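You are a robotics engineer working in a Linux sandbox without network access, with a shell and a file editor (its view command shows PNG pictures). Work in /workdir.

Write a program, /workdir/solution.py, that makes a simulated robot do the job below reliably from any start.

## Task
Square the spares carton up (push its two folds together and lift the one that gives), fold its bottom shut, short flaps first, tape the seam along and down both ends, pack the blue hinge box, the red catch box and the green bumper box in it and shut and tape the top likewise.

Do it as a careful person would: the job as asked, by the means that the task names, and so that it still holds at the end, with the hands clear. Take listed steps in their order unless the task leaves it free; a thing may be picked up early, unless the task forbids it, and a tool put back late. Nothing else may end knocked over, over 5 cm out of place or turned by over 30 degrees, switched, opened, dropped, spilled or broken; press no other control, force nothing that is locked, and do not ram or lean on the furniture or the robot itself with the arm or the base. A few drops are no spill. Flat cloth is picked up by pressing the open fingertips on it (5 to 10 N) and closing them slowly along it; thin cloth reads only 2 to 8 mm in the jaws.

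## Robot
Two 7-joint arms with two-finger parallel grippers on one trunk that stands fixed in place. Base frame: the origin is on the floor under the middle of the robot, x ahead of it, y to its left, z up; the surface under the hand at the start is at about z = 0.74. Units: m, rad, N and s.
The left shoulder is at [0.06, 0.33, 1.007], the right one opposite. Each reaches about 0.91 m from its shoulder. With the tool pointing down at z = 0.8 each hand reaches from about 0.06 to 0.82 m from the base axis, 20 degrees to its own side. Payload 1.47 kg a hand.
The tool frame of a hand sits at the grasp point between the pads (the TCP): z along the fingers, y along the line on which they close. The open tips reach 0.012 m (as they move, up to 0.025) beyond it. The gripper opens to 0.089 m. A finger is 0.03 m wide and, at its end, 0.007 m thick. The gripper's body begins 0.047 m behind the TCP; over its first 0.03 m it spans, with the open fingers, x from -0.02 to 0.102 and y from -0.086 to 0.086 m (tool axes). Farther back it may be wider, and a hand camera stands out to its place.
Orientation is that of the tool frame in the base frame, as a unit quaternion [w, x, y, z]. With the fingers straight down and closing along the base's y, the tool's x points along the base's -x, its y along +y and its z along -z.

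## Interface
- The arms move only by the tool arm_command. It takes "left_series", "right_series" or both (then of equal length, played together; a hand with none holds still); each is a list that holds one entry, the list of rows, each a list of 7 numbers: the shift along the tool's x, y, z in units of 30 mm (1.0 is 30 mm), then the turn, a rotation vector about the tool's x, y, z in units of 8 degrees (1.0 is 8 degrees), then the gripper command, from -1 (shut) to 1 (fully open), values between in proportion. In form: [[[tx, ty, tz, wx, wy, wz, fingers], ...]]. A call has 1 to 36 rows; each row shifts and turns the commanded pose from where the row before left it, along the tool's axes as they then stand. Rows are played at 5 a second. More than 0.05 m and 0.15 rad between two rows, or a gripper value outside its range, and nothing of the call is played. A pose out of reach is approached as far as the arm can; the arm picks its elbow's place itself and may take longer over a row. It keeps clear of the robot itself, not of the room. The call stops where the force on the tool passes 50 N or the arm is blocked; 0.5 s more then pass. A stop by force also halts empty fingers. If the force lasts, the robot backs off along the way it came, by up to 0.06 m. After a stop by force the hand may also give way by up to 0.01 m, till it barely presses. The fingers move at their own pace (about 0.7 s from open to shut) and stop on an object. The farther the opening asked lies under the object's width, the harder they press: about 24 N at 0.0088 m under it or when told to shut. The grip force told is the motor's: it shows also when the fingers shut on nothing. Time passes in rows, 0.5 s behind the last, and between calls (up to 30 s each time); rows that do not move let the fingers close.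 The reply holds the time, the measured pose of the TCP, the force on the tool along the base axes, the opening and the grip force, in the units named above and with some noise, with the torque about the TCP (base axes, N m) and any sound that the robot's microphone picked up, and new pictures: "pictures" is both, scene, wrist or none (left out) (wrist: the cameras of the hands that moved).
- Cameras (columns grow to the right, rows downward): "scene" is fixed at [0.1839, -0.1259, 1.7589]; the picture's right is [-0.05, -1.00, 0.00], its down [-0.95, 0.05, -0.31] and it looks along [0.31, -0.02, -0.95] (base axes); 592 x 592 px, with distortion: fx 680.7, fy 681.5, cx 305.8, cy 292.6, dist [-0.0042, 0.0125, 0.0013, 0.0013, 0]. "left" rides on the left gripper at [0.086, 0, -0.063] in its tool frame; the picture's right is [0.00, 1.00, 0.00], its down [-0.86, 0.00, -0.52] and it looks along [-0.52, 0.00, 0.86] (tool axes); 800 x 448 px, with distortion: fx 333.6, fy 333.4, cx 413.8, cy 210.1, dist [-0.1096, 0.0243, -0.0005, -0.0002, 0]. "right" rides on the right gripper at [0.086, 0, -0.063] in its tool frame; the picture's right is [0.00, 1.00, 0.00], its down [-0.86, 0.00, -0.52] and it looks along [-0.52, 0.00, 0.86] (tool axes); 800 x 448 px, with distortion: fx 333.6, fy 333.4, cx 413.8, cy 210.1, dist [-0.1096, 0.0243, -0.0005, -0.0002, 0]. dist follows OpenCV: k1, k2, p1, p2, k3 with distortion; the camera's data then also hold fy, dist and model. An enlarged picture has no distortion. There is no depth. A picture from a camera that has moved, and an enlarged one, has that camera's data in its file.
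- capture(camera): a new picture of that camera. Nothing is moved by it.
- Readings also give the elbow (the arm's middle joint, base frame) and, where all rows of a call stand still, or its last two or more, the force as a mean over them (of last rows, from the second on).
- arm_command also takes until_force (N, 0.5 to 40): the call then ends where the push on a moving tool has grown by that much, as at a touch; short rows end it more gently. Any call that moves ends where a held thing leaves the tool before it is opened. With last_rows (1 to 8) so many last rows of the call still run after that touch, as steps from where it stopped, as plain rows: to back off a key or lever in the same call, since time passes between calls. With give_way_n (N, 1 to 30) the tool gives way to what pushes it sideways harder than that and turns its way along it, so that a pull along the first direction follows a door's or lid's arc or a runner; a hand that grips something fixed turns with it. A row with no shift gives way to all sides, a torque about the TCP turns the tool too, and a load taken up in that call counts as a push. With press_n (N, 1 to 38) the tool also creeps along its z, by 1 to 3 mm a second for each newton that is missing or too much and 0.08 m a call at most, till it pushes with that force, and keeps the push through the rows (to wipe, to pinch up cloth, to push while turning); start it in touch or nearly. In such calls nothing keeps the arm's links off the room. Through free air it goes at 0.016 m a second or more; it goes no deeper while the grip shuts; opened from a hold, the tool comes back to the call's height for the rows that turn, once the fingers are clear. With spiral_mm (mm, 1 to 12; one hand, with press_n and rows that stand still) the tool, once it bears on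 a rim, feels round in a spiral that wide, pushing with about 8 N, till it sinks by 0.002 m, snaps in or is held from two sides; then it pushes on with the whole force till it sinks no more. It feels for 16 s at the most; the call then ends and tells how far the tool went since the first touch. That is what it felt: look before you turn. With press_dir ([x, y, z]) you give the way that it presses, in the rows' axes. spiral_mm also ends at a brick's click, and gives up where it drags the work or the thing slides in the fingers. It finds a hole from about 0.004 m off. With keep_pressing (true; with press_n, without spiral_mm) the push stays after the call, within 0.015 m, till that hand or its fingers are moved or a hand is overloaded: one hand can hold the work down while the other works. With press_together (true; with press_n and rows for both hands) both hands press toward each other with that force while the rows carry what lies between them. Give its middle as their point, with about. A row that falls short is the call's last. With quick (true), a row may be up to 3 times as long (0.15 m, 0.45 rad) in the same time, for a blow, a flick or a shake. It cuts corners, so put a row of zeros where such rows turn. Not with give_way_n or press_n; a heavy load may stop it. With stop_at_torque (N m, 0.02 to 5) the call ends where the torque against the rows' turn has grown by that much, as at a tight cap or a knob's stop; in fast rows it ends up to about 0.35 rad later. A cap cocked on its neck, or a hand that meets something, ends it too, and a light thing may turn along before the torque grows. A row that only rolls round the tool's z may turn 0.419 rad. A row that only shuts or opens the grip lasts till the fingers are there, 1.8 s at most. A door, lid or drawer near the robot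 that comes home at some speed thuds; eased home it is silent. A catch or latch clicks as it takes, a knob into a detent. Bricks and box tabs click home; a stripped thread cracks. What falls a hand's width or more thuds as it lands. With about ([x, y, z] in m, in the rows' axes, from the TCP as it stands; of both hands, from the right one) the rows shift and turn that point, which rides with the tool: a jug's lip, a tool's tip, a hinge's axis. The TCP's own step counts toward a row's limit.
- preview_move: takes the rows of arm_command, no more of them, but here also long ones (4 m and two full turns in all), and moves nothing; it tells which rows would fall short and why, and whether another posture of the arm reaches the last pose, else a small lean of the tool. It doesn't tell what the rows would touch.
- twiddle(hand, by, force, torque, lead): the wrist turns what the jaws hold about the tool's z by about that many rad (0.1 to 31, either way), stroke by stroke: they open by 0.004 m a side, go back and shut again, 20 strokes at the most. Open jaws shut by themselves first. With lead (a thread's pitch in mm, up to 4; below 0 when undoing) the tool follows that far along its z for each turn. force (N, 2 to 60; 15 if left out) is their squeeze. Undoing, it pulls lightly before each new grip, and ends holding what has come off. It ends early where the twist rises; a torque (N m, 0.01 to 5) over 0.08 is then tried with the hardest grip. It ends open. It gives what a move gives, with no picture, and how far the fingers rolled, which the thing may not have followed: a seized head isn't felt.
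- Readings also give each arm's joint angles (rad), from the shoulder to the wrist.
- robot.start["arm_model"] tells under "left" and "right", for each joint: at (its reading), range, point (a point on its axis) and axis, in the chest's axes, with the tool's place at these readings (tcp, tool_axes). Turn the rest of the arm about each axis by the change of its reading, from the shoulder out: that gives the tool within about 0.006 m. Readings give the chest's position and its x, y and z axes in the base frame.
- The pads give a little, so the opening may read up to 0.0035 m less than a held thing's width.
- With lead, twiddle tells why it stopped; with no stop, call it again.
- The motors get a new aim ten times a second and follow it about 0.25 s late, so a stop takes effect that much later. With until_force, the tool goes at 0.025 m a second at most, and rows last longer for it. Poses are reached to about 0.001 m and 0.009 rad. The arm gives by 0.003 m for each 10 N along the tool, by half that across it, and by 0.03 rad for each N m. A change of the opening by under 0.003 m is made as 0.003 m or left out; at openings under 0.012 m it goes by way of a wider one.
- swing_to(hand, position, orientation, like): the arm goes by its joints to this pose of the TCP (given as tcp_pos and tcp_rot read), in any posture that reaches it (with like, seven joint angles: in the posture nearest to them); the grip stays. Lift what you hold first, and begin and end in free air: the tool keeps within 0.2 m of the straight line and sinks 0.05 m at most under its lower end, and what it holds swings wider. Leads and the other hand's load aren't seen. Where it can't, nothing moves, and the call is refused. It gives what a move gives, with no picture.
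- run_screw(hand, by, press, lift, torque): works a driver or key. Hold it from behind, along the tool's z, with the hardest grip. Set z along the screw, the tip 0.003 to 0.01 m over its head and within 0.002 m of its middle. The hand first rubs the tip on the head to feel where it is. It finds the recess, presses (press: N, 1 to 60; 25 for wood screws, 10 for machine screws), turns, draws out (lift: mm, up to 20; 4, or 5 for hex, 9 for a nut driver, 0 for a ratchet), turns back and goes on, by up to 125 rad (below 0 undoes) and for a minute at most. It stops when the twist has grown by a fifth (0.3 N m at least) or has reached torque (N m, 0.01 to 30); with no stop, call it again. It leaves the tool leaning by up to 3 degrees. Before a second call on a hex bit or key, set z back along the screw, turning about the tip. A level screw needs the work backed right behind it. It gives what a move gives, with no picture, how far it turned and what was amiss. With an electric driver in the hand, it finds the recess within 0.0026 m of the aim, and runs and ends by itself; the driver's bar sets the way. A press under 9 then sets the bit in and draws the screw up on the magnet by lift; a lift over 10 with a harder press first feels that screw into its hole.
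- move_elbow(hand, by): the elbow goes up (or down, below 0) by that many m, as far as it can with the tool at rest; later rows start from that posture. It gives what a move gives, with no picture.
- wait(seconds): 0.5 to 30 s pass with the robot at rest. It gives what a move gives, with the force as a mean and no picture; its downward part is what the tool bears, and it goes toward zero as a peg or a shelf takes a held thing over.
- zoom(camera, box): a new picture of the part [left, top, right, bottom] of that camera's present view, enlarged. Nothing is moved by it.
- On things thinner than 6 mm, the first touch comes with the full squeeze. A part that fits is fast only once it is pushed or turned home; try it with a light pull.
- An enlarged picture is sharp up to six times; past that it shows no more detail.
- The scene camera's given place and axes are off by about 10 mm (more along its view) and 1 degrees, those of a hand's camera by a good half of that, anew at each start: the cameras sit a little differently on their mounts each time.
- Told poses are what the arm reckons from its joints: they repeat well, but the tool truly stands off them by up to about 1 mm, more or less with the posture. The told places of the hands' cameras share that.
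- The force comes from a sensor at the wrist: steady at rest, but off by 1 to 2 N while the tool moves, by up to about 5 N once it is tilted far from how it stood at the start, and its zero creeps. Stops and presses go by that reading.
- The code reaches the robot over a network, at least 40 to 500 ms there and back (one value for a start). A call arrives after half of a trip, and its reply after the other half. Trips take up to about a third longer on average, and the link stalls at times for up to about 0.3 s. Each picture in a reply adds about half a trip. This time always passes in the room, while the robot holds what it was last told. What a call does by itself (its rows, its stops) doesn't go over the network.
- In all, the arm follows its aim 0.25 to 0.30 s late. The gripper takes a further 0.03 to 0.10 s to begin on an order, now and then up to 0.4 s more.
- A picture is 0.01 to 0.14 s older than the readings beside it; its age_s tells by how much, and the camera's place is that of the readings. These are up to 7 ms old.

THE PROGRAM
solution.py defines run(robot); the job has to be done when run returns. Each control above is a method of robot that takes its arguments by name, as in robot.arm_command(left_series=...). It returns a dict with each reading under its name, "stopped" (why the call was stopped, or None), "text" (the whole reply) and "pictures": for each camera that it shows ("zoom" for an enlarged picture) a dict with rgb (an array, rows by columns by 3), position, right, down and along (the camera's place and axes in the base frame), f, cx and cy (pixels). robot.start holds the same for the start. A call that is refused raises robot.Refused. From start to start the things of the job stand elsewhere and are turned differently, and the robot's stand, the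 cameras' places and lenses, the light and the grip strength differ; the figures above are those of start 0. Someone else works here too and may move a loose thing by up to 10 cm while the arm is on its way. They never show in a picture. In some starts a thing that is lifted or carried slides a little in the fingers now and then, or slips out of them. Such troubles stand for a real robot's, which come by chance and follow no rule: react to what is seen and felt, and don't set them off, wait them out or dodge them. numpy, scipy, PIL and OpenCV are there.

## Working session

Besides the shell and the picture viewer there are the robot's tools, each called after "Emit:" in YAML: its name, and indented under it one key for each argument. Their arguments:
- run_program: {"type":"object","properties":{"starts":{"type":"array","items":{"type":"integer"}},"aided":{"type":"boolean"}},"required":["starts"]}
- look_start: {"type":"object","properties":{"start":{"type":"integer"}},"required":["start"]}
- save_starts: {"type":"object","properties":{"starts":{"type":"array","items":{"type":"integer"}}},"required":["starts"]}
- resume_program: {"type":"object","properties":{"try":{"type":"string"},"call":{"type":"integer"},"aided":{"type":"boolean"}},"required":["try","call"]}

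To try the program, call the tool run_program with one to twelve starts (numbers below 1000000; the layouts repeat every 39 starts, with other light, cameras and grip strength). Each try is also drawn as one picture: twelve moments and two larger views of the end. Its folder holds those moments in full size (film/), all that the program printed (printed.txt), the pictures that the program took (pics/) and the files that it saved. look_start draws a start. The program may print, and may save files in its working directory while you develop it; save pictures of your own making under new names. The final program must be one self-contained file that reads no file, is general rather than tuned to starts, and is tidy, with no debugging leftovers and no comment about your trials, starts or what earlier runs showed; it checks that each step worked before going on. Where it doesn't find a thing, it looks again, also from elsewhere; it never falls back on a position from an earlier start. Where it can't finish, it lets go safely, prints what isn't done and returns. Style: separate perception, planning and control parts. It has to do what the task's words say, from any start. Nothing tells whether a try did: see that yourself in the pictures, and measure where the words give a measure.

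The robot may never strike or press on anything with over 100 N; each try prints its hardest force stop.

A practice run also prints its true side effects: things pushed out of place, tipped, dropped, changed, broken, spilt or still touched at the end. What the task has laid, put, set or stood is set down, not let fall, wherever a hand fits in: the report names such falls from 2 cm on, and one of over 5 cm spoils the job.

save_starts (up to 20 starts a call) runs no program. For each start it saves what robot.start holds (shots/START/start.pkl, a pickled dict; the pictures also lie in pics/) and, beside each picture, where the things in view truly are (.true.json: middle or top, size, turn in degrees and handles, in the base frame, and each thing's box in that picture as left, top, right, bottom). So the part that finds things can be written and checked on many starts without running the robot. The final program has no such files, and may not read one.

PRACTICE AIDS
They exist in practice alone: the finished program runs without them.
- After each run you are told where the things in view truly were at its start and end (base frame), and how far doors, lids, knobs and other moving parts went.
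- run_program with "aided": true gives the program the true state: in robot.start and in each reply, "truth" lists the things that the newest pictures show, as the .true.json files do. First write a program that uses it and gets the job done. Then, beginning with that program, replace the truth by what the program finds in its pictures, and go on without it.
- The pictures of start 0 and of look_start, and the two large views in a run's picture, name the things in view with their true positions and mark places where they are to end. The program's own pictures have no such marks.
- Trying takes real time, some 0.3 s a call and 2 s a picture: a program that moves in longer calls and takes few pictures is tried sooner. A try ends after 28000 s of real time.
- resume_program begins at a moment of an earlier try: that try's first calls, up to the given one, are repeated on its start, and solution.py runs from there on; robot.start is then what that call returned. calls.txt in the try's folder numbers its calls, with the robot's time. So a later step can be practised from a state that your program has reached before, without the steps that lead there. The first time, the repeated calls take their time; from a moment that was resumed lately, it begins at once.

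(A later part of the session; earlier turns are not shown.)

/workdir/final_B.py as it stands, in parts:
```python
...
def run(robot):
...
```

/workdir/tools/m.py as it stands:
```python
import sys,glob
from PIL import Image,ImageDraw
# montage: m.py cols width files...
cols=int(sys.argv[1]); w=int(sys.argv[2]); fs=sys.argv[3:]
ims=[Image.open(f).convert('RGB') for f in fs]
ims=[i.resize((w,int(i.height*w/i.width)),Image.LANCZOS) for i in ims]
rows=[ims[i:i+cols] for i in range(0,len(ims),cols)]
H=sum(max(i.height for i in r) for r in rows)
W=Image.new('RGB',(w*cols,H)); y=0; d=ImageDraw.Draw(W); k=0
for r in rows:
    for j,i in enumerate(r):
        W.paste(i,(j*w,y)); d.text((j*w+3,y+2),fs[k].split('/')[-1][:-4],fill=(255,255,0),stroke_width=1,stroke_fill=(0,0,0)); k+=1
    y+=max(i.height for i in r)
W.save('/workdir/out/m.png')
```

View /workdir/out/a.png

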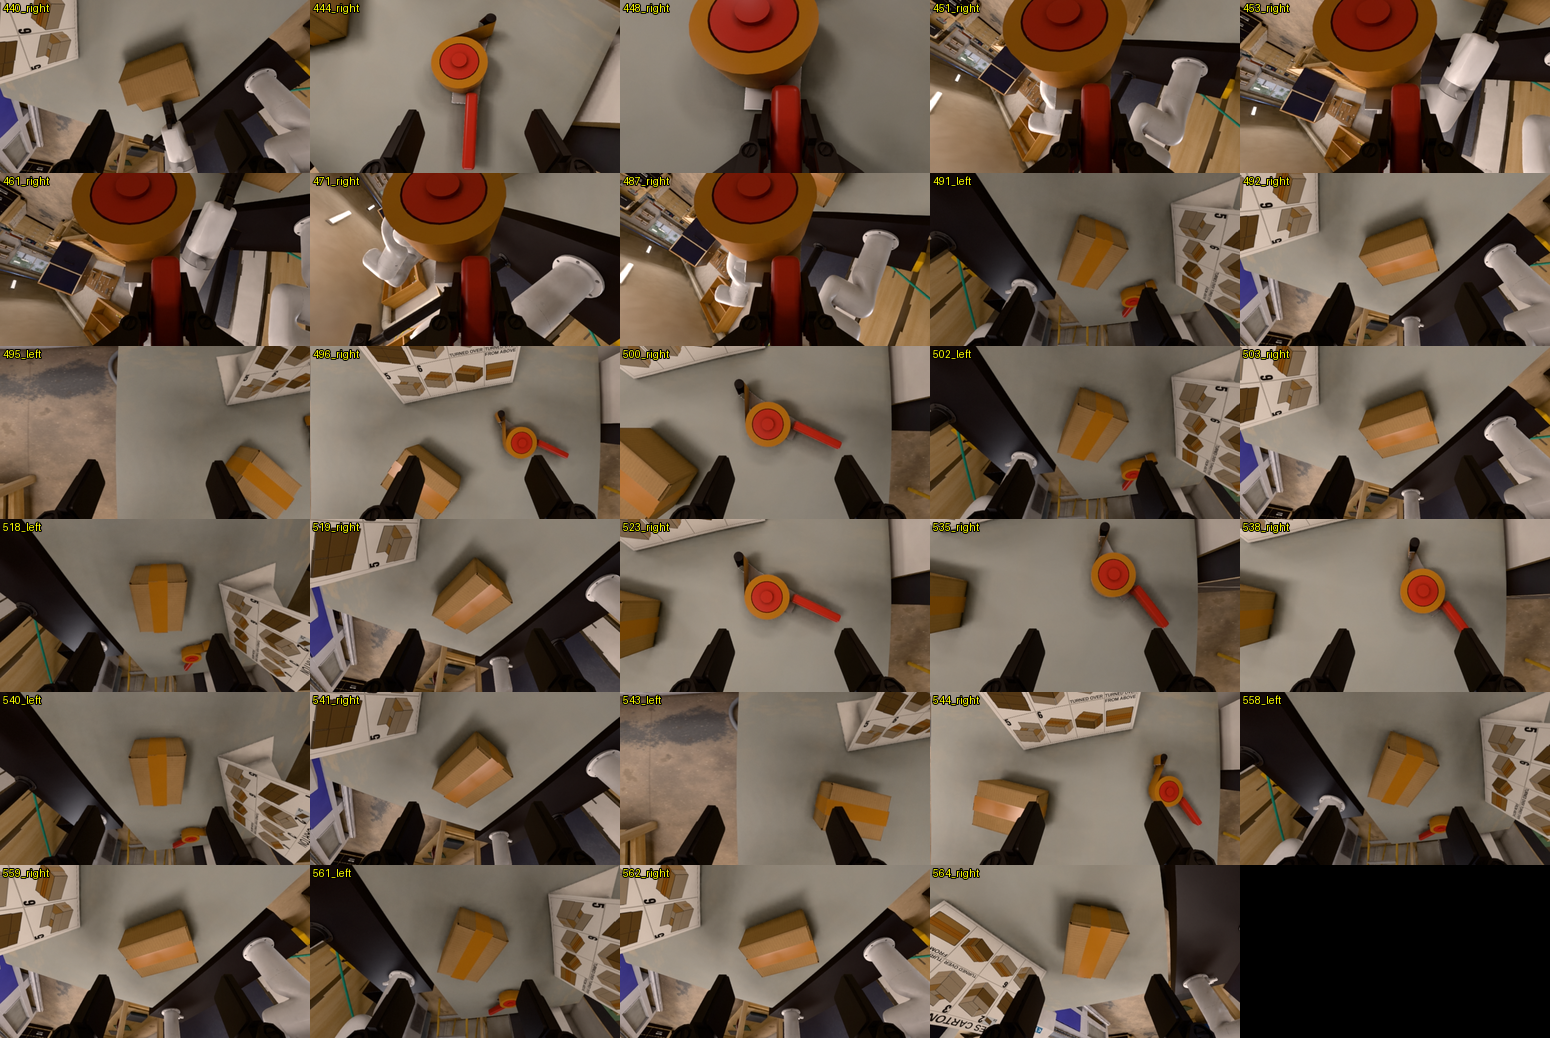

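View /workdir/out/m.png

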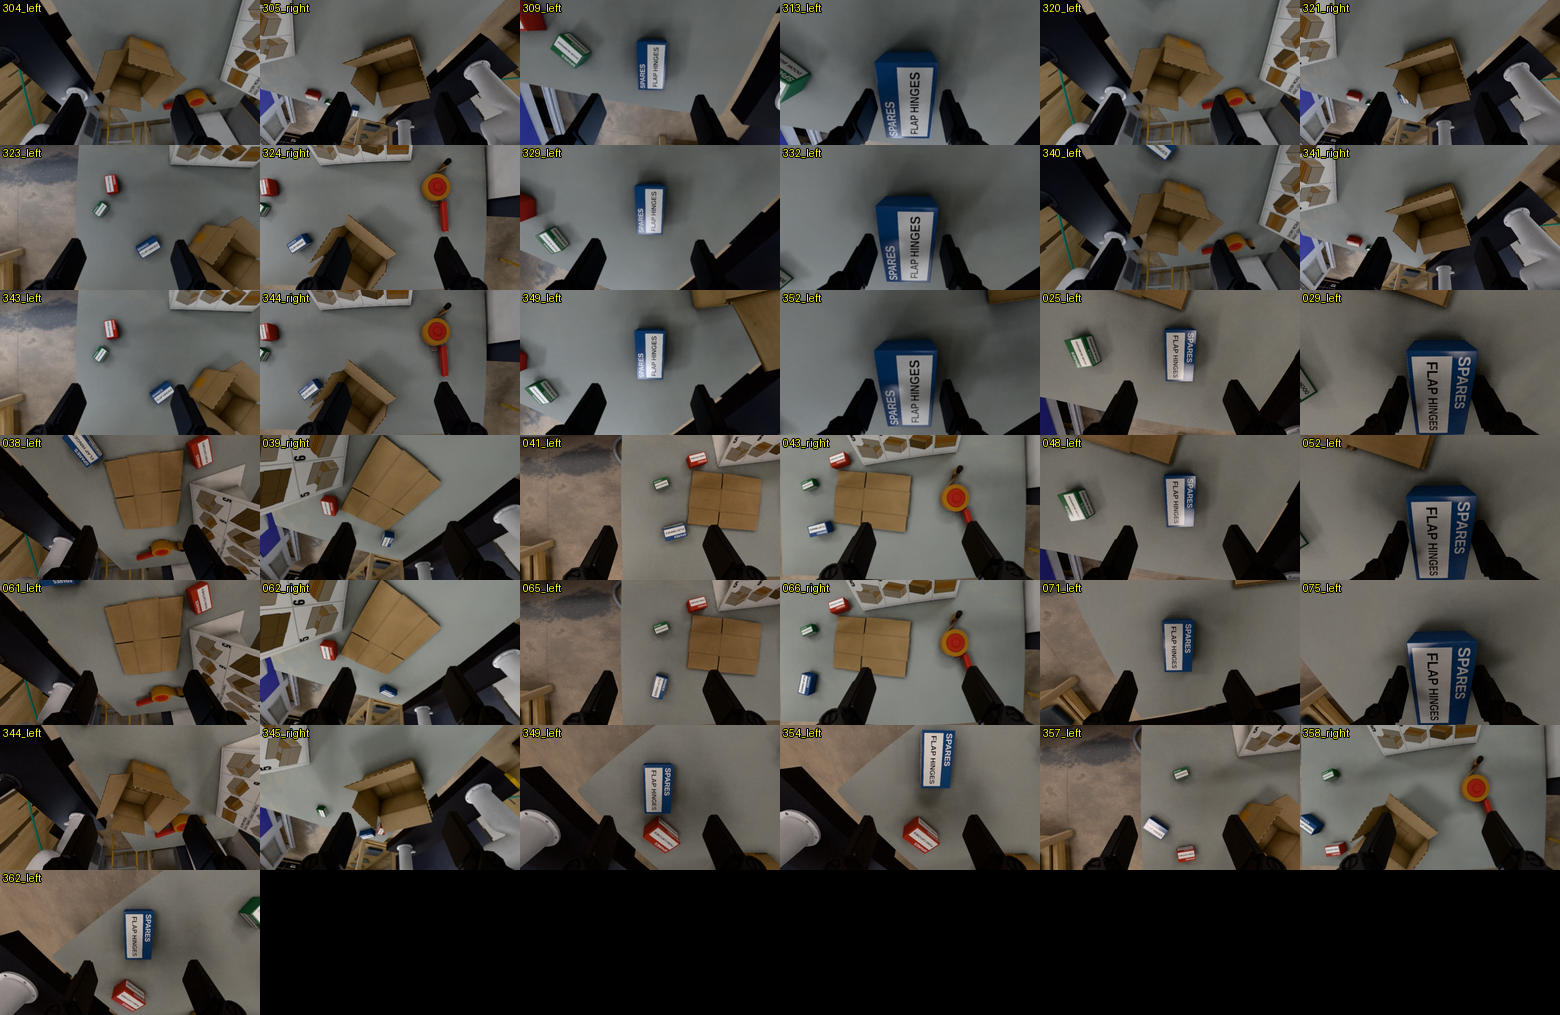

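```bash
cd /workdir && python3 - <<'EOF'
import glob,subprocess
def pics(r,lo,hi,h='left'): return [f for f in sorted(glob.glob(f'/workdir/runs/{r}/pics/*_{h}.png')) if lo<=int(f.split('/')[-1][:3])<=hi]
for r in ('107_start233','107_start234','107_start236','108_start239','108_start240'):
    print(r,[f.split('/')[-1][:5] for f in sorted(glob.glob(f'/workdir/runs/{r}/pics/*.png')) if 20<int(f.split('/')[-1][:3])<440])
A=pics('107_start236',305,410)[-18:]+pics('107_start233',340,420)[-12:]
subprocess.run(['python3','tools/m.py','6','260']+A)
EOF
```

```text
107_start233 ['024_l', '027_l', '039_l', '053_l', '054_r', '073_l', '074_r', '079_l', '083_l', '093_l', '099_l', '102_l', '105_l', '109_l', '119_l', '144_l', '145_r', '165_l', '166_r', '185_l', '186_r', '196_l', '197_r', '217_r', '220_r', '224_r', '228_r', '230_r', '237_r', '246_r', '265_r', '275_r', '278_l', '279_r', '281_r', '298_l', '299_r', '316_l', '317_r', '331_l', '332_r', '341_l', '342_r', '346_l', '350_l', '361_l', '365_l', '368_l', '379_l', '389_l', '392_l', '395_l', '398_l', '410_l', '420_l', '421_r', '439_r']
107_start234 ['025_l', '028_l', '040_l', '046_l', '049_l', '061_l', '065_l', '068_l', '079_l', '095_l', '096_r', '109_l', '110_r', '139_l', '140_r', '159_l', '160_r', '177_l', '178_r', '188_l', '189_r', '199_l', '200_r', '222_r', '225_r', '229_r', '233_r', '236_r', '244_r', '254_r', '270_r', '280_r', '283_l', '284_r', '286_r', '300_l', '301_r', '315_l', '316_r', '330_l', '331_r', '340_l', '341_r', '345_l', '348_l', '360_l', '363_l', '366_l', '378_l', '388_l', '391_l', '394_l', '397_l', '409_l', '419_l', '420_r']
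107_start236 ['025_l', '029_l', '040_l', '046_l', '050_l', '061_l', '081_l', '082_r', '106_l', '107_r', '133_l', '134_r', '151_l', '152_r', '162_l', '163_r', '185_r', '189_r', '193_r', '196_r', '200_r', '208_r', '218_r', '235_r', '245_r', '248_l', '249_r', '252_r', '268_l', '269_r', '285_l', '286_r', '300_l', '301_r', '310_l', '311_r', '316_l', '319_l', '322_l', '325_l', '337_l', '340_l', '345_l', '349_l', '352_l', '362_l', '366_l', '369_l', '381_l', '391_l', '394_l', '405_l', '415_l', '416_r', '436_r', '439_r']
108_start239 ['026_l', '030_l', '042_l', '047_l', '051_l', '063_l', '079_l', '080_r', '085_l', '089_l', '092_l', '095_l', '106_l', '132_l', '133_r', '155_l', '156_r', '176_l', '177_r', '186_l', '187_r', '207_r', '210_r', '215_r', '218_r', '220_r', '230_r', '239_r', '257_r', '269_r', '272_l', '273_r', '275_r', '291_l', '292_r', '309_l', '310_r', '323_l', '324_r', '333_l', '334_r', '339_l', '342_l', '353_l', '357_l', '360_l', '371_l', '381_l', '384_l', '396_l', '406_l', '407_r', '427_r', '430_r', '434_r', '437_r', '439_r']
108_start240 ['025_l', '029_l', '041_l', '045_l', '049_l', '060_l', '077_l', '078_r', '083_l', '087_l', '090_l', '117_l', '118_r', '138_l', '139_r', '159_l', '160_r', '170_l', '171_r', '181_l', '182_r', '201_r', '204_r', '209_r', '212_r', '215_r', '224_r', '233_r', '251_r', '261_r', '264_l', '265_r', '267_r', '284_l', '285_r', '301_l', '302_r', '317_l', '318_r', '327_l', '328_r', '332_l', '335_l', '347_l', '350_l', '353_l', '365_l', '374_l', '377_l', '389_l', '399_l', '400_r', '419_r', '422_r', '426_r', '429_r', '432_r']
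```

View /workdir/out/m.png

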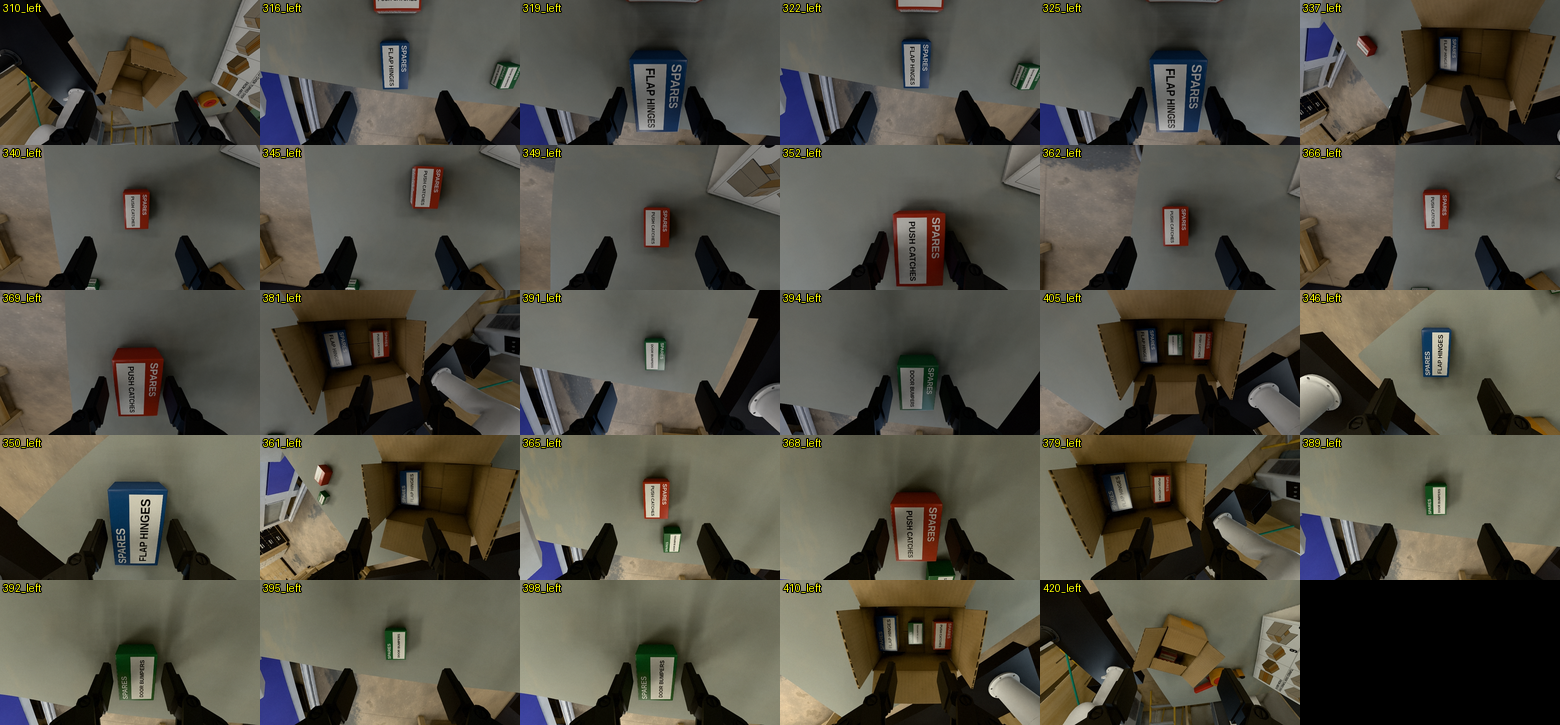

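```bash
cd /workdir && cmp solution.py final_B.py && echo identical && python3 -m py_compile solution.py && echo compiles && wc -l solution.py
```

```text
identical
compiles
2320 solution.py
```

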